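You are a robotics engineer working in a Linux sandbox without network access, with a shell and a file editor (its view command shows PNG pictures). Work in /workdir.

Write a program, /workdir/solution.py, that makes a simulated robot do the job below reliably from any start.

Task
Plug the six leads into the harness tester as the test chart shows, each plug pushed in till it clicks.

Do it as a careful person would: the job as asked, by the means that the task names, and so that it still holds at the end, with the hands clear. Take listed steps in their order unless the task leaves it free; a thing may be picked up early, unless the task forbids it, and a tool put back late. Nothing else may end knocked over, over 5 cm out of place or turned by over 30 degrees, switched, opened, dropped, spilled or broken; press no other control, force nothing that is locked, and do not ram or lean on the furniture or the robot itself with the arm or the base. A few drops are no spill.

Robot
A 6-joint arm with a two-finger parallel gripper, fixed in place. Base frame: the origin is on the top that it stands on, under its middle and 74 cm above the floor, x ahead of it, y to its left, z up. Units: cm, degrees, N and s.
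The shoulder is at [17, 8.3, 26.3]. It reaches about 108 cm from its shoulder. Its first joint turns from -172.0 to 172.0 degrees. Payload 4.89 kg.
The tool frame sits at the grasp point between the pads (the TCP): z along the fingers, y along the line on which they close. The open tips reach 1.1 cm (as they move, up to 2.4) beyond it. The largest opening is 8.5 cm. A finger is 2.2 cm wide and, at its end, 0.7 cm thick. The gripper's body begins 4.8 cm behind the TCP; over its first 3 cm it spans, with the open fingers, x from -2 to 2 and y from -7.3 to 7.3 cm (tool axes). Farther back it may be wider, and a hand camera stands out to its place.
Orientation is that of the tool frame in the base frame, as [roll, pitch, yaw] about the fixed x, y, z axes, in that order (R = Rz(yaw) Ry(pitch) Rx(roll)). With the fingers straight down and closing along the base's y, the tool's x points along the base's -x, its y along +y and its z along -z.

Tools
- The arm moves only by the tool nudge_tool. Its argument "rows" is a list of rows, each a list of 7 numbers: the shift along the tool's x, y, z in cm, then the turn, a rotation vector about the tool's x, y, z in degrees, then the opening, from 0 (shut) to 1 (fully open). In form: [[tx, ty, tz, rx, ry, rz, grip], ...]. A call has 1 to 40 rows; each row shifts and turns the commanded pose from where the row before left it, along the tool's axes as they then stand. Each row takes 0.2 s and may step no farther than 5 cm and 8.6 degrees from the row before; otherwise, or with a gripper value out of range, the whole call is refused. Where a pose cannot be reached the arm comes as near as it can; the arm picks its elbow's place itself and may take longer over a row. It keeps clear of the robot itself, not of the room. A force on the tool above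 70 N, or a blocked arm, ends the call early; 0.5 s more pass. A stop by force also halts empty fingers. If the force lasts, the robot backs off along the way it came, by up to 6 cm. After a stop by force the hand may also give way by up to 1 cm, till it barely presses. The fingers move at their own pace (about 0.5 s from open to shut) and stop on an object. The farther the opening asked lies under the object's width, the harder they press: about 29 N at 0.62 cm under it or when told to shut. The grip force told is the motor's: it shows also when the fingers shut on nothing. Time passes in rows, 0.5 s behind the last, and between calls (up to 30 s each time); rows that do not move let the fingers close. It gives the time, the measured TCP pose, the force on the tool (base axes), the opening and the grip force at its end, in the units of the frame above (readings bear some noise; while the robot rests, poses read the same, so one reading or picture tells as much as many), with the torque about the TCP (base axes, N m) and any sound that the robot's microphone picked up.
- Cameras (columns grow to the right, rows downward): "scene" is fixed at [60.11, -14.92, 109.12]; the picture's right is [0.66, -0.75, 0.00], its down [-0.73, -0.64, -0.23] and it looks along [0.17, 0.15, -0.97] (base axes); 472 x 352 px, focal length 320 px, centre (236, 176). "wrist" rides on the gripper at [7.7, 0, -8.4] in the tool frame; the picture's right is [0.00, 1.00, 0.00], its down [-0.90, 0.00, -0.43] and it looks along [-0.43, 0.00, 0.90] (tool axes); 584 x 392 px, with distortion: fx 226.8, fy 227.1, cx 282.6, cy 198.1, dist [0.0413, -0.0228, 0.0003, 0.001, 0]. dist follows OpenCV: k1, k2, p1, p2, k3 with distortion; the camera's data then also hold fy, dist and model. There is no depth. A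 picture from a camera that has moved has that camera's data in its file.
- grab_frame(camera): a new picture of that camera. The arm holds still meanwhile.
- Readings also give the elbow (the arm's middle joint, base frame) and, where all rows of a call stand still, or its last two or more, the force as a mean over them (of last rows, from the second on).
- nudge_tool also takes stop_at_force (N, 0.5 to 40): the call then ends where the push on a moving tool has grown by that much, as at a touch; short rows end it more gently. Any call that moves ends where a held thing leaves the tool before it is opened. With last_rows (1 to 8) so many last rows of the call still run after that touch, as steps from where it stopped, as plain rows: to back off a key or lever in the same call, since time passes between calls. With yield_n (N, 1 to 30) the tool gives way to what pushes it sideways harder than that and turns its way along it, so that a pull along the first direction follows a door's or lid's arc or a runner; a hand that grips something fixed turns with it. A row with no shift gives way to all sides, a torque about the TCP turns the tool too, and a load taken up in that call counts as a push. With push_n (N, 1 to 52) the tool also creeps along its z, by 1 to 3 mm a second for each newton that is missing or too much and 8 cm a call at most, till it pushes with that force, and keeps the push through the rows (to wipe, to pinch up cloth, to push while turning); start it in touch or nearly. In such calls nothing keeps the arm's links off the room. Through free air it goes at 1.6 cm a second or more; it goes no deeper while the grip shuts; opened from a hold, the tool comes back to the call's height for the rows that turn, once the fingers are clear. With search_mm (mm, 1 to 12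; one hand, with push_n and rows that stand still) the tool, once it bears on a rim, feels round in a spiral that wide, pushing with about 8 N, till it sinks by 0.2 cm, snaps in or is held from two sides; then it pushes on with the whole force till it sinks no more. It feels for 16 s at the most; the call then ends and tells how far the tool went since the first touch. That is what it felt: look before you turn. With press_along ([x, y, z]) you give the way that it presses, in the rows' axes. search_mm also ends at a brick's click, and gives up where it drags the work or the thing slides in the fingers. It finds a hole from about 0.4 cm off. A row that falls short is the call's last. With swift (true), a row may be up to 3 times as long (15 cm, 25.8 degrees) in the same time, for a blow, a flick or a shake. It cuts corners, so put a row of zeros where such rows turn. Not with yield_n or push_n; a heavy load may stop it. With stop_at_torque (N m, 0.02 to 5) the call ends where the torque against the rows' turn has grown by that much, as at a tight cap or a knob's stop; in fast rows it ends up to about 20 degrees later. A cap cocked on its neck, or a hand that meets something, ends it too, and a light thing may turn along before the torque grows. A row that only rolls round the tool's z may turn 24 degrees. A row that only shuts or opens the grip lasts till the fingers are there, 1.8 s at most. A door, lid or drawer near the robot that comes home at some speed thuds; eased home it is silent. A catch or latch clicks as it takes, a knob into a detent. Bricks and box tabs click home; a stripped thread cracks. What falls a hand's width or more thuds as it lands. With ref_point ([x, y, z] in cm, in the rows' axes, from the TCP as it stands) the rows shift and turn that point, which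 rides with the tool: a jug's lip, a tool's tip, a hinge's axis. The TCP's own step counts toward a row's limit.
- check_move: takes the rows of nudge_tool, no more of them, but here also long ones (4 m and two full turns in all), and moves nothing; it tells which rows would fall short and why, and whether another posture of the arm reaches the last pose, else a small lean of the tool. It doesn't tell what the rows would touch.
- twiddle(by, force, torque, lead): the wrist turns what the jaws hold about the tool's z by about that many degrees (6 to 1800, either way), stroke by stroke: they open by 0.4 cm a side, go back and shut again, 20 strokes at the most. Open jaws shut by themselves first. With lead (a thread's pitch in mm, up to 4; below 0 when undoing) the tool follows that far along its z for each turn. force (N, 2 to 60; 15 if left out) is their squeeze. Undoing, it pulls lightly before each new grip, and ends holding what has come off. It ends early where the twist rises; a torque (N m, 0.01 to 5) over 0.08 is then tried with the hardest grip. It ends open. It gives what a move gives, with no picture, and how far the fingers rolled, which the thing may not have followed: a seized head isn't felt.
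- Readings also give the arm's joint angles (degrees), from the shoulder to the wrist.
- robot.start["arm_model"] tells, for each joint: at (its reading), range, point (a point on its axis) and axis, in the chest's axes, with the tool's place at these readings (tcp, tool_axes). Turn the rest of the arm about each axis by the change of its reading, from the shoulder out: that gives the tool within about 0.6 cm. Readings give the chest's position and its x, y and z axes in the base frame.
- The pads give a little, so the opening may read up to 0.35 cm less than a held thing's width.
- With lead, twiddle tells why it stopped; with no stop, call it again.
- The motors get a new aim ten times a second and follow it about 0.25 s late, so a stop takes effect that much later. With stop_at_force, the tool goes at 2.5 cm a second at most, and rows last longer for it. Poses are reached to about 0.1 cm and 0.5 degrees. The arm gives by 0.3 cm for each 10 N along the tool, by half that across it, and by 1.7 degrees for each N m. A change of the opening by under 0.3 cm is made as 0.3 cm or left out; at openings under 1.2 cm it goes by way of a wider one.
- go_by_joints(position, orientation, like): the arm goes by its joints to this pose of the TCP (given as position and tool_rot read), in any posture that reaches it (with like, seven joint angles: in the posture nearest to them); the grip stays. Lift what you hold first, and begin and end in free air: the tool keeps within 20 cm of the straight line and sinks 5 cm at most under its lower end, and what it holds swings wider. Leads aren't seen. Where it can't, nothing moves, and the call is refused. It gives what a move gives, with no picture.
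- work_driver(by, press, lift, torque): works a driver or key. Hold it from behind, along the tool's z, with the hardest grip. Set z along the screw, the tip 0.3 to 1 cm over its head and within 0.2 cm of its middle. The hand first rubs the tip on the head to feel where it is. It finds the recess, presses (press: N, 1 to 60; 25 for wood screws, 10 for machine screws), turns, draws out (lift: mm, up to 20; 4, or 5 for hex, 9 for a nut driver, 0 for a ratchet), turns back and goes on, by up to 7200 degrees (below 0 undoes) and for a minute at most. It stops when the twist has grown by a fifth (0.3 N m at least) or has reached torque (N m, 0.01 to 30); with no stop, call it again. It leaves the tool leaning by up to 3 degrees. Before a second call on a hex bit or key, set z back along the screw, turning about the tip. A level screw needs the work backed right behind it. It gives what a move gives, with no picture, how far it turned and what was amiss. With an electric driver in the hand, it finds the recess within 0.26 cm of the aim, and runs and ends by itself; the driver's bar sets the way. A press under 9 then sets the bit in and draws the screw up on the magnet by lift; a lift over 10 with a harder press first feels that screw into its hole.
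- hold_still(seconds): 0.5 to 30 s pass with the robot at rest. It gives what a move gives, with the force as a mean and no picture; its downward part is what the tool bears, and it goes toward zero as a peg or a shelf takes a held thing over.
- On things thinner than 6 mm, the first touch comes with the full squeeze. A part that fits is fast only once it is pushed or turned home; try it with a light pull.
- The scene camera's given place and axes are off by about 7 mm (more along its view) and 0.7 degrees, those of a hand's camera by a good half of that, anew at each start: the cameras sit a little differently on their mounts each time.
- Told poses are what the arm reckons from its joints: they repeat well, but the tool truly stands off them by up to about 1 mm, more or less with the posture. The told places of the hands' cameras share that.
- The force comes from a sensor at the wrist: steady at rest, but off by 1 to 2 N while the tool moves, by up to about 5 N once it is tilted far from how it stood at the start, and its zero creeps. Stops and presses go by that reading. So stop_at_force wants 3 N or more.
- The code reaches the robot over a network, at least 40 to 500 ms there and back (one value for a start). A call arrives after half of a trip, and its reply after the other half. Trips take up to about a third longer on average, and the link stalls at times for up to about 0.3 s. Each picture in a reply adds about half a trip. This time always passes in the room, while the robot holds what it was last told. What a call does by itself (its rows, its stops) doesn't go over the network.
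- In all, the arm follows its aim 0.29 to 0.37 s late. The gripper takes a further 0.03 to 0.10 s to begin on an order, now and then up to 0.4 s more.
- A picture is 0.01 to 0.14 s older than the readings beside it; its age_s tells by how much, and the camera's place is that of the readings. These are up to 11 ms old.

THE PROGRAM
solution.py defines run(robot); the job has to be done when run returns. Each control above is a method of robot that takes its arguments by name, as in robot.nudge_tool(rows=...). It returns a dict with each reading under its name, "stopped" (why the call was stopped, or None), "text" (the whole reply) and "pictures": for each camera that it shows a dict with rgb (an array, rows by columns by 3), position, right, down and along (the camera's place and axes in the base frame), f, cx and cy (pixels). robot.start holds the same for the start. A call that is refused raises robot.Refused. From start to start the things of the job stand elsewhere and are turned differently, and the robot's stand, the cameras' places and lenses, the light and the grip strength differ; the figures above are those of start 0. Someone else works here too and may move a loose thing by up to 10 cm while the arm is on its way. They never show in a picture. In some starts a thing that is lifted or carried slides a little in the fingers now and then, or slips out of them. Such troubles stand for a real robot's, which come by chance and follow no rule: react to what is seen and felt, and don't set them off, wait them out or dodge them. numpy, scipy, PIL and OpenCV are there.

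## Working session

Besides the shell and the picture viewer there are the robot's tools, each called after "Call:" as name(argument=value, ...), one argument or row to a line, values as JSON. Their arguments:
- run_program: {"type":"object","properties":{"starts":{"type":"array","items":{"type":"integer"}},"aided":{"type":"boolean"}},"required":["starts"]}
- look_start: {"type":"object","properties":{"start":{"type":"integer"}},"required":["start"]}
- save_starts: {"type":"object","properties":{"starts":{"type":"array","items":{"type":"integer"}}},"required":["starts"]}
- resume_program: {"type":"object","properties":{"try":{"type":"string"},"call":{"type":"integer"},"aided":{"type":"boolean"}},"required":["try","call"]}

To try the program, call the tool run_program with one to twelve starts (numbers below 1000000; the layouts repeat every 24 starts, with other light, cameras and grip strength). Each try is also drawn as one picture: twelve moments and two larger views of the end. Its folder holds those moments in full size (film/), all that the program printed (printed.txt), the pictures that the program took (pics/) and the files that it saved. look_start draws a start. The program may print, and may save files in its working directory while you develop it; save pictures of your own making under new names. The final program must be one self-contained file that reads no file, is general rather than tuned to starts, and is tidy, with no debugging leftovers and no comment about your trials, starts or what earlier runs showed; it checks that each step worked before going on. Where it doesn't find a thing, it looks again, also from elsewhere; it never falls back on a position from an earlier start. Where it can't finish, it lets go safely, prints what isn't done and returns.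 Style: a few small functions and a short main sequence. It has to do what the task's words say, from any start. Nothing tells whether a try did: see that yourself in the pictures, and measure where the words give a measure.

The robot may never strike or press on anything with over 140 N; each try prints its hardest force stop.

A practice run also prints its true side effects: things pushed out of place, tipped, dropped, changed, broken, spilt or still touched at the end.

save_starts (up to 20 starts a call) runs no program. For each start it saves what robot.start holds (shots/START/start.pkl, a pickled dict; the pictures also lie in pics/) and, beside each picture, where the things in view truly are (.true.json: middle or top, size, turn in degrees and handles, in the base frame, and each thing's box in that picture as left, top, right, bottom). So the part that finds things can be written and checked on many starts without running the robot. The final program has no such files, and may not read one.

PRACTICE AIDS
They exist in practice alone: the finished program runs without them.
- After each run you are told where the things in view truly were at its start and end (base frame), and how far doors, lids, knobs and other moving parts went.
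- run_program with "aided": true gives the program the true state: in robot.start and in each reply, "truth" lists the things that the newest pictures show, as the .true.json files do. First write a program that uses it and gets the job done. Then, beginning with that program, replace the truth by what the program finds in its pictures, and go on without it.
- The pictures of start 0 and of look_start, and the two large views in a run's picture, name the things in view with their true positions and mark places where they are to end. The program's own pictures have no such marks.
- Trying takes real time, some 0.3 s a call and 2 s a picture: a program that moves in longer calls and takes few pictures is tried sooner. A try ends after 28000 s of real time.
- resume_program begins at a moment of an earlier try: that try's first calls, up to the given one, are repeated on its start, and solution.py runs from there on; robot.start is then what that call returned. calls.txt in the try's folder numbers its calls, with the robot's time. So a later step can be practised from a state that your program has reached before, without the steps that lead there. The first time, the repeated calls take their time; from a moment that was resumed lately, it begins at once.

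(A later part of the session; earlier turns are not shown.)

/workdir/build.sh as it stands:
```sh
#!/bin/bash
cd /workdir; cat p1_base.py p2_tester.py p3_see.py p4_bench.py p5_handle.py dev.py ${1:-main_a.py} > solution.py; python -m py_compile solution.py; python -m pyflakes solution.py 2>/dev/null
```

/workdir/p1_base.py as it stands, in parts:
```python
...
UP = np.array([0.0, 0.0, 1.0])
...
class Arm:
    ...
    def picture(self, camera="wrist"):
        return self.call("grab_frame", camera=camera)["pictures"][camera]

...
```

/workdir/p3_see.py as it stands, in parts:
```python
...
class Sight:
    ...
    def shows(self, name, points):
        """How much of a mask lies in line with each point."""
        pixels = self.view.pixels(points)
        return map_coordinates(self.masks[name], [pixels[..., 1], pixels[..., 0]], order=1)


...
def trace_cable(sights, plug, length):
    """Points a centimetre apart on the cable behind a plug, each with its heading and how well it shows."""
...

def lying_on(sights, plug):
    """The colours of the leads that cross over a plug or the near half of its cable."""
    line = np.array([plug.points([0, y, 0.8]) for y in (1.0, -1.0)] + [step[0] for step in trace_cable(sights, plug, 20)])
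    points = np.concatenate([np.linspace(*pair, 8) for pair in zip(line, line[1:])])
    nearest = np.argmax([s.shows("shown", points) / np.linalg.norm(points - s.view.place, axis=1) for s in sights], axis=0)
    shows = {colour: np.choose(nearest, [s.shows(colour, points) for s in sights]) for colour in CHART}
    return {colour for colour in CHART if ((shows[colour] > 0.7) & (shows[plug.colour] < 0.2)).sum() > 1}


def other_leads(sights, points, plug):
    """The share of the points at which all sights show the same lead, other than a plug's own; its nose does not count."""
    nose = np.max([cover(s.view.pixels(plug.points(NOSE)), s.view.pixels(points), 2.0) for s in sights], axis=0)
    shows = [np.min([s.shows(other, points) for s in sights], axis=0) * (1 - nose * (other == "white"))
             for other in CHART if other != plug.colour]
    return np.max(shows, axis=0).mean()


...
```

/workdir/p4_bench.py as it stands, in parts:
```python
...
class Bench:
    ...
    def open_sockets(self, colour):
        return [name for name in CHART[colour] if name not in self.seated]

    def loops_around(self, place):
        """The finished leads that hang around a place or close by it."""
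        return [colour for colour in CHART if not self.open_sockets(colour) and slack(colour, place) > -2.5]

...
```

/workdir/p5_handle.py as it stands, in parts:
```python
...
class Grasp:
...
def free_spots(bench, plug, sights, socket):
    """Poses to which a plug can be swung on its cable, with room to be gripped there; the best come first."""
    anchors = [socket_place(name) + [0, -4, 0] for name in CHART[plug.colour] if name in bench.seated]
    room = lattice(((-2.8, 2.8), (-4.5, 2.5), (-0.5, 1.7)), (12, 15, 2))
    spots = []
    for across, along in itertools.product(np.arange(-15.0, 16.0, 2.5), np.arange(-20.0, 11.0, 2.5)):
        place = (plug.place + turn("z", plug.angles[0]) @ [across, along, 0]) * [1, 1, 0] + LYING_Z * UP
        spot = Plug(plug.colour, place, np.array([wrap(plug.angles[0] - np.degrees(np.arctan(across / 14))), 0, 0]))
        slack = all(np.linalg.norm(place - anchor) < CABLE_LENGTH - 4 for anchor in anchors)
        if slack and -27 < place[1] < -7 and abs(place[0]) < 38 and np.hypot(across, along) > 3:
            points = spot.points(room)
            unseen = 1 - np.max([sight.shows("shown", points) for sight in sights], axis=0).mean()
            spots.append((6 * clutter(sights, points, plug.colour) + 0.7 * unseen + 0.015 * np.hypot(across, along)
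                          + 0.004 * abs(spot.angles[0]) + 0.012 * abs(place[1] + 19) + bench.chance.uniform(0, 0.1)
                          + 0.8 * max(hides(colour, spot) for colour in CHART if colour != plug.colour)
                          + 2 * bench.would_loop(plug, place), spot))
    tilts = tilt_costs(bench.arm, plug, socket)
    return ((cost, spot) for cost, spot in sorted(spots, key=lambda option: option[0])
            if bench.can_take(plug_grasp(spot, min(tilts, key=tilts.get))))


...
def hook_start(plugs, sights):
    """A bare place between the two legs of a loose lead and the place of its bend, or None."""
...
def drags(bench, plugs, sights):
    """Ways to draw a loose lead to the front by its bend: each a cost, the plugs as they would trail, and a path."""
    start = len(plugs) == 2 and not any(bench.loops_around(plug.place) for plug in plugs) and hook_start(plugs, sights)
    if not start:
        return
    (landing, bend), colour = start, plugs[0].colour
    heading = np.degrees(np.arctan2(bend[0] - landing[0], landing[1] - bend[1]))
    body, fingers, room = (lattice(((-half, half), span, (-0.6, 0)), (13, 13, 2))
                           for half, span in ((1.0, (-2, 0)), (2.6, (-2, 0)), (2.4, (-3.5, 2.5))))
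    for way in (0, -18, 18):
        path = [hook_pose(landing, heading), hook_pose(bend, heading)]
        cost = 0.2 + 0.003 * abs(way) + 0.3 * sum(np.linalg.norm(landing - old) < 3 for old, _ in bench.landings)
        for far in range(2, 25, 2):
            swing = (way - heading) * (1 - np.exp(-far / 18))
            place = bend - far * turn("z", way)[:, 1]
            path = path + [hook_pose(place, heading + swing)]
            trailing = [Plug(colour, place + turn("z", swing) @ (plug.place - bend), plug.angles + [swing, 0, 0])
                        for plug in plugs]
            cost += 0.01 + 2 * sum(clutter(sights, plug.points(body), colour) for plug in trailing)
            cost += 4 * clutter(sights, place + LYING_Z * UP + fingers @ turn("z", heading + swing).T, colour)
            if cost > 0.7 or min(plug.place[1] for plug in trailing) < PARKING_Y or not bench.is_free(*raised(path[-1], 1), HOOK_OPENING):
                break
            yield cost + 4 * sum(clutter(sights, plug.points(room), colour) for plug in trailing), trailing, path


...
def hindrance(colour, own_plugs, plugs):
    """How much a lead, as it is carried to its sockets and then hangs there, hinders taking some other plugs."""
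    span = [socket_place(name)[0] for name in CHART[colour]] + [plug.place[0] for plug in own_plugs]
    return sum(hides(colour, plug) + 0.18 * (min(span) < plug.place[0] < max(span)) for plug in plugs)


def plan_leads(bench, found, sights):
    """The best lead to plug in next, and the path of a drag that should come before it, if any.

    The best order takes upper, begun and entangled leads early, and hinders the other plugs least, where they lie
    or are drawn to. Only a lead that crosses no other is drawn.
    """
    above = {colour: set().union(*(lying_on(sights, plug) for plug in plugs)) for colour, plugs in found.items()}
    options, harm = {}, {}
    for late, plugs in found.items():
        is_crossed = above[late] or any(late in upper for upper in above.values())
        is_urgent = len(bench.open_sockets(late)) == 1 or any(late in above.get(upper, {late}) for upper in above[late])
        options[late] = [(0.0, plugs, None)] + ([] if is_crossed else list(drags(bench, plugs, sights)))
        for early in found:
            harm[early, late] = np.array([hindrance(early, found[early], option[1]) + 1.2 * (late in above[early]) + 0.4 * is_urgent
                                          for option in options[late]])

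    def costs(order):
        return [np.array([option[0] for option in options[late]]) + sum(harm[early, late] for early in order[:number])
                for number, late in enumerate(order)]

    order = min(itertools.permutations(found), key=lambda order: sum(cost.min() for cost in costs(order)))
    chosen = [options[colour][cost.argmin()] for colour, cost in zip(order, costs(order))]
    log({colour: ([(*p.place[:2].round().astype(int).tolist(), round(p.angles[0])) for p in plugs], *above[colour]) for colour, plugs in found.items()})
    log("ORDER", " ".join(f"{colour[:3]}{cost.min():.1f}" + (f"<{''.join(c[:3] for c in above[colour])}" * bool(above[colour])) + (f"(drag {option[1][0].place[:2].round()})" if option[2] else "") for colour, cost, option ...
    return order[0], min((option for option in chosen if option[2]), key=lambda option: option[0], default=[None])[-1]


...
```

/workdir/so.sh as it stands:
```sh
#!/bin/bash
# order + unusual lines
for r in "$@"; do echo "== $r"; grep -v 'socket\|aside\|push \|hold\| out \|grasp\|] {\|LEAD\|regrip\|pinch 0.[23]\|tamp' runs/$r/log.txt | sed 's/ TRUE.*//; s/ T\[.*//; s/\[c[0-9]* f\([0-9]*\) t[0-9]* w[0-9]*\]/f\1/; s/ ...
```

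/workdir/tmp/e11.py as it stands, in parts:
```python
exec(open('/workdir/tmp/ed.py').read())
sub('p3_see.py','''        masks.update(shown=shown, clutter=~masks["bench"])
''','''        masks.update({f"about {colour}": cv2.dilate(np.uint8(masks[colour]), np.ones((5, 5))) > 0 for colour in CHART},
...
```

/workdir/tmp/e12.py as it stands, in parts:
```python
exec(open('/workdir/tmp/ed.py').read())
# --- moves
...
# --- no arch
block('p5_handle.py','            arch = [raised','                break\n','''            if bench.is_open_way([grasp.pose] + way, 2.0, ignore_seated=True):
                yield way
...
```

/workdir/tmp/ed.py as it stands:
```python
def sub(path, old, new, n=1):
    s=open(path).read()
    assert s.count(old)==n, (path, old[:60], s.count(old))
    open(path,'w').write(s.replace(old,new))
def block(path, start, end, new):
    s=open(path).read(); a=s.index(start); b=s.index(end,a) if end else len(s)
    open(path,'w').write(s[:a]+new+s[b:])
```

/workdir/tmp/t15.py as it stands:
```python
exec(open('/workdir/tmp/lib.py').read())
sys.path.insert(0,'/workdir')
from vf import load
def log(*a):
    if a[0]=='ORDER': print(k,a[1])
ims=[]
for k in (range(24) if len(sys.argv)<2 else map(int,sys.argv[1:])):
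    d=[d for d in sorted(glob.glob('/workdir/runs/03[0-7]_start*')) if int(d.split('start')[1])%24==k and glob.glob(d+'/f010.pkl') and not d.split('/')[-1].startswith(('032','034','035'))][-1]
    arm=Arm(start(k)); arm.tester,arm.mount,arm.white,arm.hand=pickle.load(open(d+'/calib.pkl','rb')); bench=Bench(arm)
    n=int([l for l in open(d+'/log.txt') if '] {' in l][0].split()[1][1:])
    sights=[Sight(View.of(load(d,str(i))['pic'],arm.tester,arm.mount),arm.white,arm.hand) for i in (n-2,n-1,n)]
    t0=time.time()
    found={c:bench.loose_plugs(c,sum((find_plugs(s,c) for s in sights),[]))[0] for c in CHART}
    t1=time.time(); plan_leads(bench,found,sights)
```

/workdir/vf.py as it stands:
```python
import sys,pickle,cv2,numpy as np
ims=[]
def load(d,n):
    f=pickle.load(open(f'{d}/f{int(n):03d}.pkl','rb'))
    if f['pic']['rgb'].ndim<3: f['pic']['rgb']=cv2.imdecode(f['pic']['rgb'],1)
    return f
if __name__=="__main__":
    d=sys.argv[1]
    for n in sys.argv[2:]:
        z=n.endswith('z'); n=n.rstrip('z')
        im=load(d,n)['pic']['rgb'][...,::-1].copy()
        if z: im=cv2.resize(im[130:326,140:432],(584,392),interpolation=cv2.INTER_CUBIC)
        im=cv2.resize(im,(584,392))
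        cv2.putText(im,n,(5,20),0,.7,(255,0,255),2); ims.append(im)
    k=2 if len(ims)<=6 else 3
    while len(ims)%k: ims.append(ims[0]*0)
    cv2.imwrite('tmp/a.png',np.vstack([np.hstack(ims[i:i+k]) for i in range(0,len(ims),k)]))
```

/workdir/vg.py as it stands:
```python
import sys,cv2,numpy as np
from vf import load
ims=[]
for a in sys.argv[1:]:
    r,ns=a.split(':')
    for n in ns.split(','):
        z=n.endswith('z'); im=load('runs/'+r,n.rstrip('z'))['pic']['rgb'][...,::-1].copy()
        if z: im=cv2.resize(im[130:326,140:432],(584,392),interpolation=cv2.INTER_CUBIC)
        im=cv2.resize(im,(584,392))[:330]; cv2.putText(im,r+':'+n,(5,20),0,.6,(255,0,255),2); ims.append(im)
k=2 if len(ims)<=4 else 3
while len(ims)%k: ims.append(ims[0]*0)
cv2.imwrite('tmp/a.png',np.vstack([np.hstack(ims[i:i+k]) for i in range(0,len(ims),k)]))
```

View /workdir/tmp/a.png

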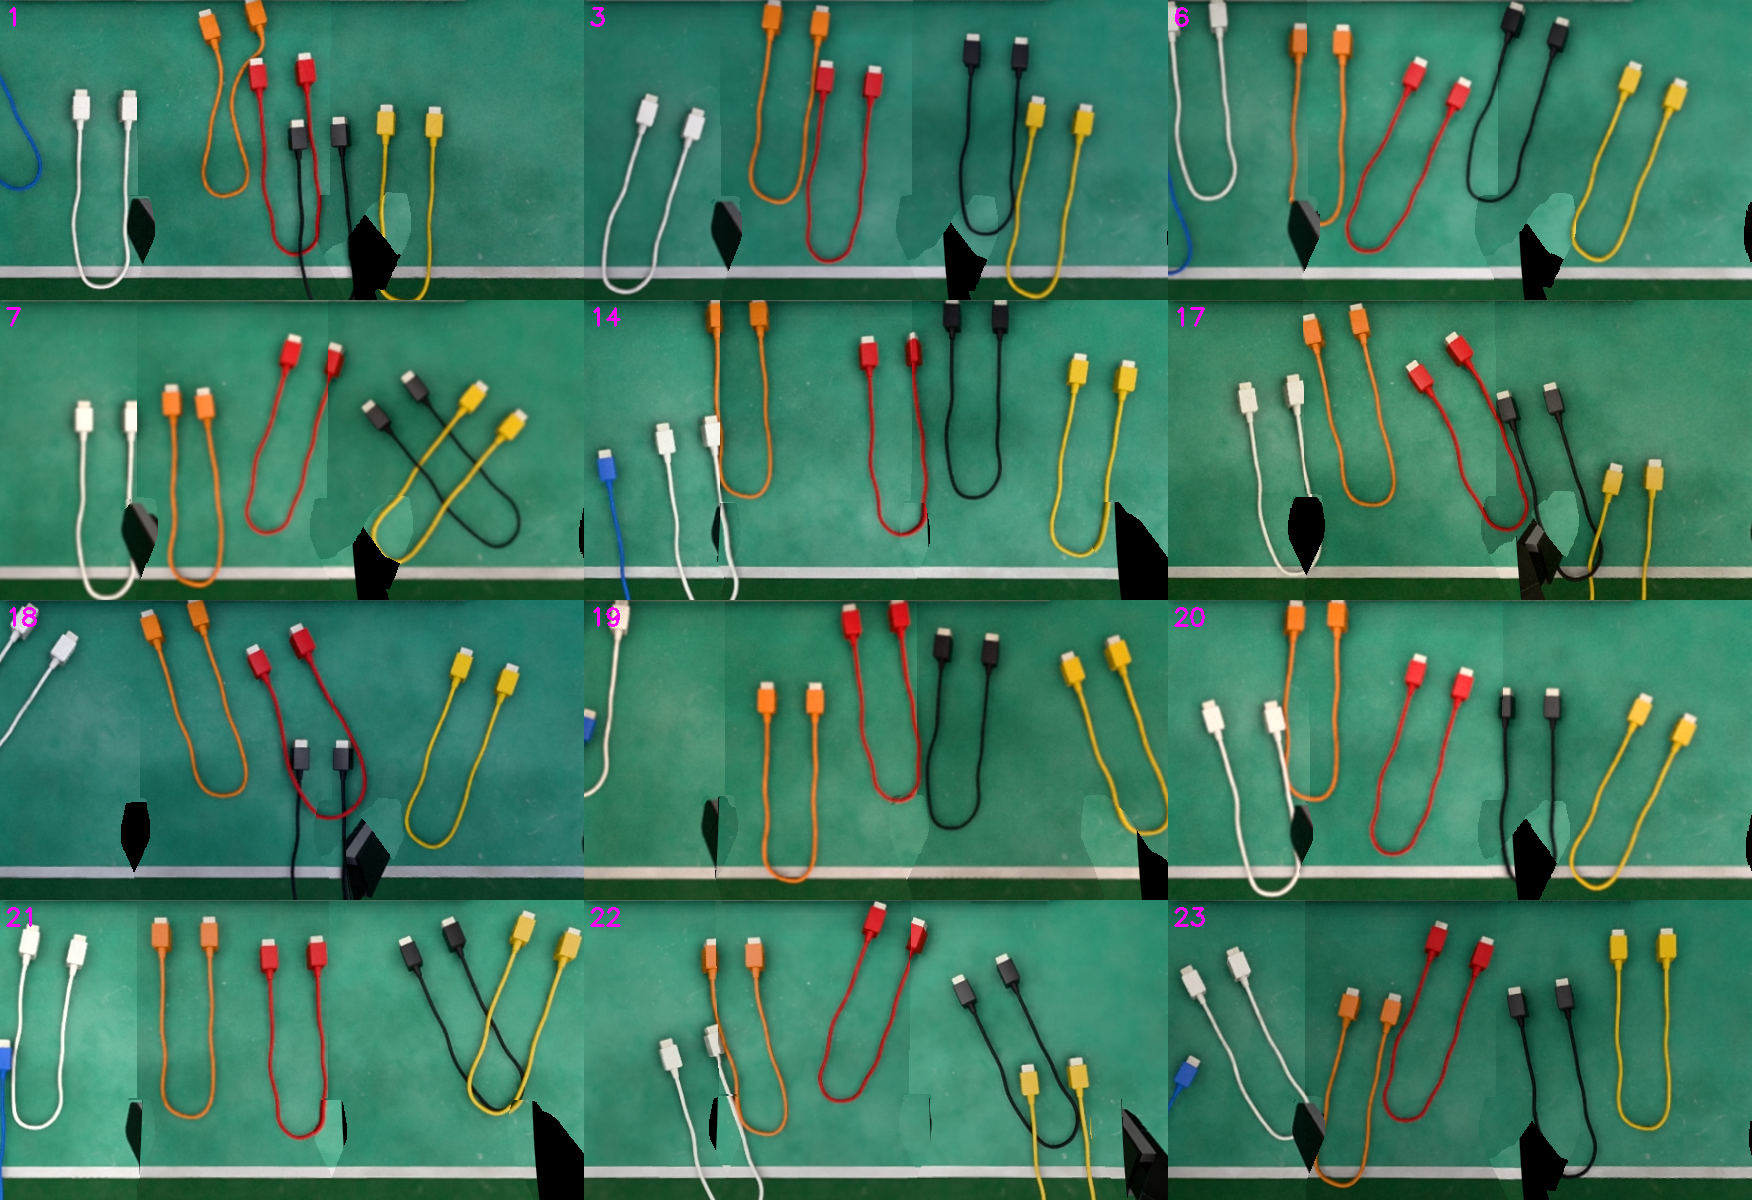

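```bash
cd /workdir && cat > tmp/e13.py <<'EOF'
exec(open('/workdir/tmp/ed.py').read())
block('p3_see.py','def lying_on(','def other_leads(','''def course(sights, plug):
    """Close points along a plug and the near half of its cable."""
    line = [plug.points([0, y, 0.5]) for y in (1.2, -1.0)] + [point + 0.2 * UP for point, _, _ in trace_cable(sights, plug, 20)]
    return np.concatenate([np.linspace(*pair, 10) for pair in zip(line, line[1:])])


def crossings(sights, found):
    """The colours (upper, lower) at all crossings of the leads that some plugs belong to."""
    courses = [(plug.colour, course(sights, plug)) for plugs in found.values() for plug in plugs]
    pairs = set()
    for (one, points), (other, other_points) in itertools.combinations(courses, 2):
        apart = np.linalg.norm(points[:, None, :2] - other_points[:, :2], axis=2).min(1)
        while one != other and apart.min() < 0.12:
            at = points[[apart.argmin()]]
            sight = max(sights, key=lambda s: s.shows("shown", at)[0] / np.linalg.norm(at - s.view.place))
            pairs.add(tuple(sorted((one, other), key=lambda colour: -sight.shows(colour, at)[0] - 0.3 * (colour == "black"))))
            apart[np.linalg.norm(points - at, axis=1) < 1.5] = np.inf
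    return pairs


''')
block('p5_handle.py','    above = {colour: set().union','    def costs(order)','''    over, options, harm = crossings(sights, found), {}, {}
    for late, plugs in found.items():
        is_urgent = (len(bench.open_sockets(late)) == 1 or any(bench.loops_around(plug.place) for plug in plugs)
                     or any({(late, other), (other, late)} <= over for other in found))
        options[late] = [(0.0, plugs, None)]
        if not is_urgent and len(plugs) == 2 and not any(late in pair for pair in over):
            options[late] += drags(bench, plugs, sights)
        for early in found:
            harm[early, late] = (np.array([hindrance(early, found[early], option[1]) for option in options[late]])
                                 + 1.2 * ((late, early) in over) + 0.4 * is_urgent)

''')
sub('p5_handle.py','''    start = len(plugs) == 2 and not any(bench.loops_around(plug.place) for plug in plugs) and hook_start(plugs, sights)
    if not start:''','''    start = hook_start(plugs, sights)
    if start is None:''')
sub('p5_handle.py',''', *above[colour]) for colour''',''') for colour''')
sub('p5_handle.py','''(f"<{''.join(c[:3] for c in above[colour])}" * bool(above[colour]))''','''"".join("<" + a[:3] for a, b in over if b == colour)''')
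EOF
python tmp/e13.py; python tmp/t15.py
```

```text
0 red0.0 bla0.0<red ora2.5 whi1.4 blu0.0 yel0.6
1 red0.0 ora1.4 bla1.6<red yel0.5 whi0.8(drag [-13. -19.]) blu0.0
2 bla0.0 ora1.9<whi whi2.0<ora red1.8(drag [ 10. -24.]) blu0.0 yel0.9<bla
3 red0.0 bla0.0 ora1.2(drag [ -4. -23.]) whi0.6(drag [-16. -17.]) blu0.0 yel0.0
4 red0.0 bla1.0<red ora2.0 whi0.5 blu0.3(drag [-30.  -7.]) yel0.9
5 ora0.0 whi0.0 red1.0(drag [  3. -21.]) blu0.0 bla1.7(drag [ 21. -11.]) yel0.2
6 red0.0 bla0.0 ora0.7(drag [-14. -19.]) yel0.0 whi0.5(drag [-26. -15.]) blu0.0
7 whi0.0 red0.6(drag [  3. -21.]) yel0.0 bla0.5<yel ora1.5(drag [ -3. -21.]) blu0.0
8 red0.0 ora1.4 bla1.4<red whi0.8<ora blu0.0 yel0.0
9 ora0.0 red2.1<bla<ora bla3.3 whi0.6(drag [-13. -18.]) blu0.0 yel0.0
10 ora0.0<red red3.0<ora bla0.6(drag [ 19. -18.]) whi0.6(drag [-16. -17.]) blu0.2(drag [-34. -11.]) yel0.0
11 red0.0 yel0.0 bla0.4<yel ora1.0(drag [ -4. -19.]) whi0.6(drag [-17. -17.]) blu0.0
12 red0.0 bla0.2<red ora3.5<red whi0.6(drag [-14. -18.]) blu0.0 yel0.0
13 red0.0 bla3.0<red ora4.0<bla<red whi0.7(drag [-17. -21.]) blu0.0 yel0.0
14 red0.0 bla0.0 ora1.2(drag [-10. -21.]) whi0.6(drag [-13. -18.]) blu0.0 yel0.0
15 red0.0 bla0.0<yel yel1.2 ora1.0(drag [ -6. -20.]) whi0.4(drag [-19. -15.]) blu0.0
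16 red0.0 bla0.0 ora0.7(drag [ -4. -21.]) yel0.0 whi0.5(drag [-19. -19.]) blu0.0
17 red0.0 yel0.0 bla0.4<yel ora1.2(drag [ -4. -23.]) whi0.8(drag [-18. -20.]) blu0.0
18 red0.0<bla bla1.4 yel0.0 ora1.3(drag [ -7. -21.]) whi0.3(drag [-25. -13.]) blu0.0
19 ora0.0 whi0.0<blu red1.1(drag [  5. -20.]) blu1.4 bla0.9(drag [ 20. -20.]) yel0.0
20 red0.0 bla0.0 ora1.0(drag [-12. -23.]) whi0.7(drag [-14. -21.]) blu0.0 yel0.0
21 red0.0 yel0.0 bla0.4<yel ora1.1(drag [ -4. -21.]) whi0.4(drag [-20. -15.]) blu0.0
22 bla0.0<yel ora0.4(drag [ -7. -11.]) whi0.2 red2.1(drag [ -0. -22.]) blu0.0 yel1.2
23 red0.0 bla0.0 yel0.0 ora1.3(drag [ -4. -24.]) whi0.9(drag [-15. -19.]) blu0.0
```

```bash
cd /workdir && cat > tmp/e14.py <<'EOF'
exec(open('/workdir/tmp/ed.py').read())
block('p3_see.py','def crossings(','def other_leads(','''def is_upper(sights, at, lines):
    """Whether the first of two crossing lines of points keeps its colour better than the second."""
    view = max(sights, key=lambda s: s.shows("shown", at[None])[0] / np.linalg.norm(at - s.view.place)).view
    image, usual, close = np.float32(view.picture["rgb"]), [], []
    for line in lines:
        pixels, apart = np.float32(view.pixels(line)), np.linalg.norm(line - at, axis=1)
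        tones = cv2.remap(image, pixels[None], None, cv2.INTER_LINEAR)[0]
        usual.append(np.median(tones[apart < 2.5], axis=0))
        close.append(tones[apart < 0.7] - usual[-1])
    return (close[0] @ (usual[1] - usual[0])).max() < (close[1] @ (usual[0] - usual[1])).max()


def crossings(sights, found):
    """The colours (upper, lower) at all crossings of the leads that some plugs belong to."""
    courses = [(plug.colour, course(sights, plug)) for plugs in found.values() for plug in plugs]
    pairs = set()
    for (one, line), (other, other_line) in itertools.combinations(courses, 2):
        apart = np.linalg.norm(line[:, None, :2] - other_line[:, :2], axis=2).min(1)
        while one != other and apart.min() < 0.12:
            at = line[apart.argmin()]
            pairs.add((one, other) if is_upper(sights, at, (line, other_line)) else (other, one))
            apart[np.linalg.norm(line - at, axis=1) < 1.5] = np.inf
    return pairs


''')
sub('p3_see.py','point + 0.2 * UP for point, _, _ in trace_cable(sights, plug, 20)]','point for point, _, _ in trace_cable(sights, plug, 20)]')
sub('p3_see.py','''    return np.concatenate([np.linspace(*pair, 10)''','''    return np.concatenate([np.linspace(*pair, 10)''')
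sub('p3_see.py','''plug.points([0, y, 0.5]) for y in (1.2, -1.0)]''','''plug.points([0, y, 0]) for y in (1.2, -1.0)]''')
EOF
python tmp/e14.py; python tmp/t15.py 0 1 2 4 7 8 9 10 11 12 13 15 17 18 19 21 22
```

```text
0 red0.0<bla bla1.6<red ora2.5 whi1.4 blu0.0 yel0.6
1 red0.0 ora1.4 bla1.6<red yel0.5 whi0.8(drag [-13. -19.]) blu0.0
2 bla0.0 ora1.9<whi whi2.0<ora red1.8(drag [ 10. -24.]) blu0.0 yel0.9<bla
4 red0.0<bla bla2.2 ora2.0 whi0.5 blu0.3(drag [-30.  -7.]) yel0.9
7 bla0.0<yel yel1.6<bla ora0.8(drag [ -3. -21.]) whi0.2 red2.4(drag [  3. -23.]) blu0.0
8 red0.0<bla ora1.4 bla3.4<red whi0.8<ora blu0.0 yel0.0
9 ora0.0 red2.1<bla<ora bla3.3 whi0.6(drag [-13. -18.]) blu0.0 yel0.0
10 ora0.0<red red3.0<ora bla0.6(drag [ 19. -18.]) whi0.6(drag [-16. -17.]) blu0.2(drag [-34. -11.]) yel0.0
11 red0.0 bla0.4<yel yel2.0<bla ora1.0(drag [ -4. -19.]) whi0.6(drag [-17. -17.]) blu0.0
12 red0.0 bla0.2<red ora3.5<red whi0.6(drag [-14. -18.]) blu0.0 yel0.0
13 bla0.0 red2.2<bla ora4.0<bla<red whi0.7(drag [-17. -21.]) blu0.0 yel0.0
15 red0.0 bla0.4<yel yel2.0<bla ora1.0(drag [ -6. -20.]) whi0.4(drag [-19. -15.]) blu0.0
17 red0.0 yel0.0 bla0.4<yel ora1.2(drag [ -4. -23.]) whi0.8(drag [-18. -20.]) blu0.0
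18 red0.0<bla bla1.4 yel0.0 ora1.3(drag [ -7. -21.]) whi0.3(drag [-25. -13.]) blu0.0
19 ora0.0 whi0.0<blu red1.1(drag [  5. -20.]) blu1.4 bla0.9(drag [ 20. -20.]) yel0.0
21 red0.0 yel0.0 bla0.4<yel ora1.1(drag [ -4. -21.]) whi0.4(drag [-20. -15.]) blu0.0
22 bla0.0<yel ora0.4(drag [ -7. -11.]) whi0.2 red2.1(drag [ -0. -22.]) blu0.0 yel1.2
```

```bash
cd /workdir && sed -i 's/^CAP = .*/CAP = 4000/' dev.py && ./build.sh
```

```text
(no output)
```

Call:
run_program(
  starts=[345,347],
  aided=true,
)

```text
start 345: the program ran to its end; ended at 1273 s after 613 calls; force stops 0; side effects: none; picture: runs/046_start345/film.png
truly, at the start (base frame, cm): red lead middle [83.5, -5.9, 0.4]; red plug middle [77.9, 5.2, 0.8], turned 15.0 degrees; red plug middle [83.3, 6.4, 0.8], turned 14.0 degrees; blue lead middle [45.7, -3.6, 0.3]; blue plug middle [41.2, 8.0, 0.8], turned 8.0 degrees; blue plug middle [46.7, 8.8, 0.8], turned 8.0 degrees; yellow lead middle [106.1, -3.9, 0.3]; yellow plug middle [105.3, 8.5, 0.8], turned -9.0 degrees; yellow plug middle [110.9, 7.6, 0.8], turned -9.0 degrees; white lead middle [63.4, -5.8, 0.3]; white plug middle [55.6, 3.8, 0.8], turned 26.0 degrees; white plug middle [60.6, 6.3, 0.8], turned 26.0 degrees; orange lead middle [75.4, 4.3, 0.5]; orange plug middle [72.3, 16.3, 0.8], turned -1.0 degrees; orange plug middle [77.9, 16.2, 0.8], turned -1.0 degrees; black lead middle [89.7, -3.9, 0.4]
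truly, at the end (base frame, cm): red lead middle [67.7, 10.4, 2.2]; red plug middle [51.5, 18.1, 4.6], turned 0.0 degrees; red plug middle [83.7, 18.1, 4.6], turned 0.0 degrees; blue lead middle [67.8, 7.8, 2.4]; blue plug middle [55.7, 18.1, 4.6], turned 0.0 degrees; blue plug middle [79.5, 18.1, 4.6], turned 0.0 degrees; yellow lead middle [75.9, 9.7, 3.1]; yellow plug middle [59.9, 18.1, 4.6], turned 0.0 degrees; yellow plug middle [92.1, 18.1, 4.6], turned 0.0 degrees; white lead middle [80.2, 9.9, 2.8]; white plug middle [64.1, 18.1, 4.6], turned 0.0 degrees; white plug middle [96.3, 18.1, 4.6], turned 0.0 degrees; orange lead middle [84.2, 10.1, 2.2]; orange plug middle [68.3, 18.1, 4.6], turned 0.0 degrees; orange plug middle [100.5, 18.1, 4.6], turned 0.0 degrees; black lead middle [77.7, 11.6, 2.6]
All twelve plugs have clicked in and sit as the chart shows.

start 347: the program ran to its end; ended at 3981 s after 1898 calls; force stops 0; side effects: none; picture: runs/046_start347/film.png
truly, at the start (base frame, cm): red lead middle [82.1, 2.3, 0.3]; red plug middle [81.0, 14.6, 0.8], turned -8.0 degrees; red plug middle [86.5, 13.9, 0.8], turned -8.0 degrees; blue lead middle [40.4, 0.8, 0.3]; blue plug middle [39.3, 13.2, 0.8], turned -8.0 degrees; blue plug middle [44.8, 12.4, 0.8], turned -8.0 degrees; yellow lead middle [99.4, -7.0, 0.5]; yellow plug middle [103.2, 4.4, 0.8], turned -38.0 degrees; yellow plug middle [109.0, 1.6, 0.8], turned -33.0 degrees; white lead middle [56.0, -1.6, 0.3]; white plug middle [52.6, 10.3, 0.8], turned 3.0 degrees; white plug middle [58.2, 10.6, 0.8], turned 3.0 degrees; orange lead middle [69.2, 0.4, 0.3]; orange plug middle [65.6, 12.3, 0.8], turned 4.0 degrees; orange plug middle [71.2, 12.6, 0.8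], turned 4.0 degrees; black lead middle [98.4, -7.6, 0.5]
truly, at the end (base frame, cm): red lead middle [67.5, 10.3, 2.1]; red plug middle [51.5, 18.1, 4.6], turned 1.0 degrees; red plug middle [83.7, 18.1, 4.6], turned 0.0 degrees; blue lead middle [67.4, 7.7, 2.5]; blue plug middle [55.7, 18.1, 4.6], turned 1.0 degrees; blue plug middle [79.5, 18.1, 4.6], turned -1.0 degrees; yellow lead middle [76.3, 10.7, 3.3]; yellow plug middle [60.0, 18.0, 4.6], turned 4.0 degrees; yellow plug middle [92.1, 18.1, 4.6], turned 0.0 degrees; white lead middle [79.3, 10.0, 3.6]; white plug middle [64.1, 18.1, 4.6], turned 0.0 degrees; white plug middle [96.1, 18.0, 4.5], turned -5.0 degrees; orange lead middle [84.6, 10.2, 2.4]; orange plug middle [68.3, 18.1, 4.6], turned 0.0 degrees; orange plug middle [100.5, 18.1, 4.6], turned 0.0 degrees; black lead middle [77.7, 10.3, 2.1]
All twelve plugs have clicked in and sit as the chart shows.
```

```bash
cd /workdir; W=110 ./so.sh 046_start345 046_start347 | head -170
```

```text
== 046_start345
f12 ORDER ora0.0 red2.1<ora<bla bla3.3 whi0.6(drag [-13 -18]) blu0.0 yel0.0
f17 ORDER ora0.0 red2.5<ora<bla bla4.1<red whi0.4 blu0.0 yel0.0
f20 orange B6 [ 1.88 -3.3] [-0.8] 0.83 0.2
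f25 orange A5 [-1.85 -5.59] [34.1] 0.85 0.29
f32 ORDER red0.0<bla bla1.6 whi0.4 blu0.0 yel0.0
f44 red A1 [ 5.31 -13.05] [0.9] 0.6 1.5
f46 pull red 1.08 0.13 [red] [ 5.5 -18.4 2.5] [5 0 5] lift 0.7 by [ 0.2 -12.5]
f51 red A1 [ -2.5 -24.66] [59.3] 0.84 0.18
f56 red B2 [ 7.71 -11.86] [-64.2] 0.83 0.97
f58 pull black nose 1.36 0.92 [black] [ 12.9 -12.2 2.6] [91] lift 0.3 by [5.7 1.9]
f58 pinch 1.89
f58 pull stopped p[ 14.08 -11.82 2.88] a[94 -0.5 0.2] F[ 0.7 -0.1 2.9]
f61 red B2 [ 6.53 -10.49] [-69.1] 0.83 0.69
f63 lay down [ 1.4 -9.7 0.8] [-70] 0
f66 red B2 [ 1.47 -9.78] [-66.5] 0.74 0.73
f73 ORDER bla0.0 whi0.0 blu0.0 yel0.0
f76 black A6 [ 12.33 -11.56] [-81.5] 0.7 0.83 
f78 pull black nose 1.15 0.73 [] [ 11.9 -11.6 2.7] [-82 0 40] lift 0.3 by [3.6 3 ]
f78 pinch 2.0
f78 pull stopped p[ 11.99 -11.54 2.84] a[-81.5 0 40.5] F[0.3 0.8 0.6]
f81 black A6 [ 12.12 -10.89] [-87.3] 0.72 0.75 
f81 !black is not between the fingers
f90 black A6 [14.72 -9.96] [-80.5] 0.65 0.41 
f90 [heard: thud]
f91 !another lead is between the fingers with the black plug
f100 black A6 [14.8 -9.97] [-82.8] 0.68 0.51 
f103 !another lead is between the fingers with the black plug
f110 black B3 [ 12.71 -16.64] [-81.6] 0.82 0.07 
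f115 black A6 [15.19 -9.38] [-93.7] 0.73 1.14
f117 pull black nose 1.28 0.71 [] [16.1 -9.2 2.6] [-80] lift 0.3 by [4.2 2.2]
f117 pinch 1.97
f117 pull stopped p[16.25 -9.07 2.86] a[-79.6 0.1 0.2] F[ 0.1 -0.1 1.3]
f120 black A6 [15.48 -8.84 0.98] [-90.1 -0 -9.4] 0.82 0.78
f121 !black is not between the fingers
f126 black A6 [17.07 -7.85] [-86.1] 0.8 0.99
f135 ORDER whi0.0 blu0.0 yel0.0
f138 white B5 [-12.41 -17.31] [19.5] 0.89 0.11
f143 white A4 [ -5.82 -21.88] [94] 0.89 0.02
f150 ORDER blu0.0 yel0.0
f153 blue B1 [-29.29 -10.73] [8.1] 0.89 0.07
f158 blue A2 [-21.67 -17.37] [79.8] 0.86 0.02
f165 ORDER yel0.0
f168 yellow A3 [ 29.35 -11.04] [-10.2] 0.91 0.49
f173 yellow B4 [ 9.89 -20.67] [-89.6] 0.88 0.05
f189 SEATED 12 []
== 046_start347
f12 ORDER red0.0 bla0.4<yel yel2.0<bla ora1.0(drag [-10 -19]) whi0.6(drag [-17 -17]) blu0.0
f17 ORDER red0.0 bla0.4<yel yel2.0<bla ora1.0(drag [-10 -19]) whi0.4 blu0.0
f22 ORDER red0.0 bla0.4<yel yel2.0<bla ora0.9(drag [ -4 -19]) whi0.4 blu0.0
f22 hook stopped p[ -6.96 -34.2 2.42] a[ 1.2 -0.1 -12.3] F[-0.2 -3.3 -0.5]
f27 ORDER red0.0 bla0.4<yel yel2.0<bla ora1.2(drag [-10 -19]) whi0.4 blu0.0
f27 hook stopped p[ -7.01 -32.3 2.51] a[ 1.1 -0.4 -12.1] F[-0.4 0.1 0.4]
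f32 ORDER bla0.0<yel ora0.0 yel2.0<bla red1.9(drag [ 3 -23]) whi0.4 blu0.0
f37 ORDER red0.0 bla0.4<yel ora1.1 yel2.4<bla whi0.4 blu0.0
f40 red A1 [ 3.42 -18.32] [-4] 0.85 0.25
f45 red B2 [ 3.07 -19.5] [-79.4] 0.84 0.15
f52 ORDER bla0.0<yel ora0.0 yel2.0<bla whi0.0 blu0.0
f55 black A6 [ 14.37 -17.26] [26.7] 0.81 0.3 
f62 black B3 [ 19.19 -11.56] [-48.7] 0.83 0.19 
f69 ORDER ora0.0 yel0.8 whi0.0 blu0.0
f72 orange B6 [ -4.36 -16.93] [1.1] 0.86 0.16
f77 orange A5 [ -5.3 -18.27] [68.5] 0.85 0.13
f84 ORDER yel0.0 whi0.0 blu0.0
f87 yellow A3 [ 19.26 -16.44] [-102.8] 0.9 0.71
f89 pull yellow 0.94 0.09 [] [ 15.3 -15.5 2.5] [77 0 5] lift 0.7 by [3.4 2.9]
f92 yellow A3 [ 22.09 -11.87] [-80.6] 0.9 0.07
f93 caught p[-16.65 -7.32 8.32] a[ 0.4 0.5 32.6] F[ 0.9 -0.7 0.9]
f97 yellow B4 [ 5.64 -14.58 1.54] [-129.3 0 -19.8] 0.83 0.64
f99 pull yellow nose 0.96 0.54 [] [ 7.7 -16.3 2.7] [51 0 8] lift 0.3 by [4.5 2.6]
f99 pinch 1.04
f102 yellow B4 [ 8.56 -13.83 1.36] [-116.6 17.8 -14.5] 0.84 0.35
f103 lay down [17.5 -7.1 0.8] [-81] 30
f106 yellow B4 [ 9.52 -7.92 1.41] [-88.2 0 -17.6] 0.74 0.6
f106 !fingers ran into something
f111 yellow B4 [ 9.47 -7.93 1.33] [-89.4 0 -18.1] 0.83 0.51
f111 [heard: pop]
f112 caught p[ 9.44 -7.99 3.94] a[-75.3 0.2 -8.3] F[-1 0.1 1.2]
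f112 caught p[ 9.43 -7.95 4.02] a[-75.2 0.3 -8.4] F[-0.4 0.6 -0.2]
f112 failed the yellow did not get to B4
f112 lay down [ 9.3 -8 1.4] [-74 0 -18] 0
f112 !yellow did not get to B4
f124 yellow B4 [ 9.23 -10.86 1.3 ] [-105.6 -0 -16.2] 0.84 0.93
f126 pull yellow nose 0.89 0.46 [] [ 9.4 -10.9 3.3] [ 74 0 -24] lift 0.3 by [ 3.9 -1.1]
f126 pinch 1.59
f129 yellow B4 [ 10.91 -11.58 1.24] [-101.5 -0 -12.4] 0.84 0.99
f133 yellow B4 [ 9.42 -10.99 1.32] [-105.5 -0 -16.4] 0.83 0.96
f134 lay down [ 9.4 -11 1.3] [-105 0 -16] 30
f137 yellow B4 [ 9.64 -10.39 1.3 ] [-102.5 -0 -15.2] 0.83 0.91
f141 yellow B4 [ 9.79 -10.36 1.32] [-101.3 -0 -14.9] 0.83 0.85
f142 lay down [ 9.8 -10.4 1.3] [-101 0 -15] 30
f145 yellow B4 [ 9.64 -10.13 1.37] [-101.1 -0 -14.7] 0.83 0.96
f149 yellow B4 [ 9.59 -10.07 1.35] [-100.7 -0 -15.1] 0.84 0.99
f153 yellow B4 [ 9.73 -10.07 1.33] [-100.4 -0 -14.9] 0.83 1.02
f156 lay down [ 9.7 -10.1 1.3] [-100 -0 -15] 30
f161 ORDER bla0.0 whi0.0 blu0.0
f164 black B3 [15.02 -8.06] [-99.9] 0.82 0.38 
f171 ORDER whi0.0 blu0.0
f174 white B5 [-17.43 -17.68] [1.8] 0.91 0.06
f179 white A4 [ -5.72 -21.7] [93.6] 0.91 0.01
f186 ORDER blu0.0
f189 blue B1 [-31.19 -7.11] [-8.2] 0.89 0.08
f195 blue A2 [-21.11 -15.63] [73.8] 0.89 0.01
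f216 ORDER yel0.0
f219 yellow B4 [10.33 -9.9 1.26] [-98.7 -0 -1.8] 0.73 1.22
f221 pull yellow nose 2.97 0.67 [] [ 11.3 -10 3 ] [81 0 2] lift 0.3 by [ 5.2 -5.2]
f221 pinch 1.68
f221 pull stopped p[ 11.35 -10.09 3.38] a[81.1 0.3 1.5] F[1.4 1.3 0.4]
f224 yellow B4 [10.14 -9.58 1.32] [-94.3 -0 -11.3] 0.84 1.32
f227 lay down [ 6.5 -11.8 1.3] [-94 0 -11] -30
f227 !there is no way to a pose
f232 yellow B4 [ 7.3 -11.46 2.08] [-114.2 -0 -8.2] 0.84 0.87
f233 lay down [ 7.3 -11.5 2.1] [-100 0 -8] -30
f233 !there is no way to a pose
f238 yellow B4 [ 7.43 -11.43 2.19] [-116.8 0 -4.4] 0.81 0.89
f239 lay down [ 7.4 -11.4 2.2] [-103 0 -4] -30
f239 !there is no way to a pose
f244 yellow B4 [ 7.45 -11.51 2.11] [-115.8 -0 -7 ] 0.82 0.78
f247 lay down [18.3 -8.7 0.8] [-82] 30
f253 yellow B4 [16.82 -9.53 1.57] [-87.6 0 -13.8] 0.72 0.73
f253 !yellow is not between the fingers
f260 yellow B4 [16.02 -9.93 1.28] [-85.3 21.2 -9.3] 0.69 1.31
f262 pull yellow nose 2.37 1.34 [] [ 16.5 -10.6 3.1] [-85 21 13] lift 0.3 by [1.9 4.4]
f262 pinch 1.59
f262 pull stopped p[18.3 -6.33 3.29] a[-65.6 21.1 12.2] F[-0.9 -1.1 0.3]
f265 yellow B4 [15.47 -7.62 0.97] [-75 24 -4] 0.83 1.31
f267 lay down [17.1 -7.5 1 ] [-82 24 -4] -30
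f270 yellow B4 [15.54 -7.1 1.12] [-75.8 18.5 -5.7] 0.81 0.85
f286 ORDER yel0.0
f289 yellow B4 [15.89 -4.07 1.2 ] [-51.7 16.4 4.2] 0.79 1.56
f291 pull yellow 2.3 0.97 [] [12.4 -6.8 2.5] [-52 0 45] lift 0.7 by [ 0.4 -4.1]
f291 !fingers came down on something
f296 yellow B4 [14.85 -3.81 0.97] [-42.3 24.8 -2.5] 0.86 None
f298 pull yellow 2.63 1.11 [] [ 7 -9.1 3.5] [83 0 5] lift 0.7 by [-6.9 -3.9]
f298 [heard: pop]
f301 yellow B4 [12.89 -9.2 0.94] [-54.7 19.9 -5.6] 0.7 1.48
f303 !yellow is not between the fingers
f303 [heard: pop]
f317 yellow B4 [13.55 -8.23] [-51.1] 0.77 0.81
f317 !yellow is not between the fingers
f322 yellow B4 [14.25 -7.59 0.96] [-51.1 20.1 -4.7] 0.84 0.73
f323 lay down [ -1.6 -19.9 0.8] [-52] -30
f326 yellow B4 [ 2.89 -21.66 1.12] [-83.4 22 -7.9] 0.85 0.06
f327 lay down [ 12.5 -18 0.8] [-73] 30
f330 yellow B4 [ 11.1 -16.61 1.07] [-50.1 20 -2 ] 0.84 0.44
f331 lay down [ 14.5 -17.7 0.8] [-74] -30
f334 yellow B4 [ 13.34 -16.37 1.1 ] [-47.7 20 -2.2] 0.84 0.61
f335 lay down [ 11.1 -18.4 0.8] [-48] 30
f338 yellow B4 [ 10.94 -18.43 1.05] [-54.9 20.2 -3.8] 0.87 0.73
f339 lay down [ 16.6 -14.4 0.8] [-55] -30
f342 yellow B4 [ 14.92 -14.04 1.06] [-40.4 19.1 -2.7] 0.82 0.8
f343 lay down [ 10.3 -19.4 0.8] [-41] -30
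f346 yellow B4 [ 10.81 -19.66 1.02] [-55.6 20.5 -3.2] 0.86 0.72
f347 lay down [ -1.2 -18.8 0.8] [-36] 30
f350 yellow B4 [ 3.74 -21.98 1.09] [-78.7 15.1 -4.5] 0.91 0.16
f352 lay down [ 11 -20 0.8] [-75] -30
f357 ORDER whi0.0 ora3.1
f360 white A4 [-8.87 -4.68 1.4 ] [ 35.6 0 -22.3] 0.81 None
f362 pull white 3.48 1.61 [] [ 0.2 -13.8 4.9] [61 0 5] lift 0.7 by [ 6.1 -17.1]
f362 pinch 0.4
f362 pull stopped p[ 2.99 -21.3 5.65] a[61 -0.3 5 ] F[-0.1 2.8 -0.5]
f367 white A4 [-5.5 -8.27 1.52] [ 20.9 0 -22.5] 0.63 1.39
f369 pull white nose 1.87 1.44 [] [-5.5 -7.9 3.5] [ 7 0 18] lift 0.3 by [-4.7 0.4]
f369 pinch 1.93
f369 pull stopped p[-7.4 -7.69 3.68] a[20.6 0.2 17.4] F[1 1.7 1.2]
f374 white A4 [-7.23 -7.07 1.36] [ 34.3 0 -18.4] 0.6 2.54
f376 pull white 2.84 0.79 [] [ 0.8 -15.4 4.2] [36 0 5] lift 0.7 by [ 4.3 -15.2]
f376 pull stopped p[ 2.3 -20.94 4.88] a[36.2 0.2 5.2] F[-0 3.5 0 ]
f379 white A4 [-8.89 -4.48 1.19] [ 29.6 -0 -19.8] 0.7 2.51
f381 pull white 2.85 0.86 [] [ -0.9 -14 4.2] [23 0 5] lift 0.7 by [ 6.5 -16.4]
```

```bash
cd /workdir && python vg.py 046_start347:24,35,50,60,66,82,86,96,159
```

```text
(no output)
```

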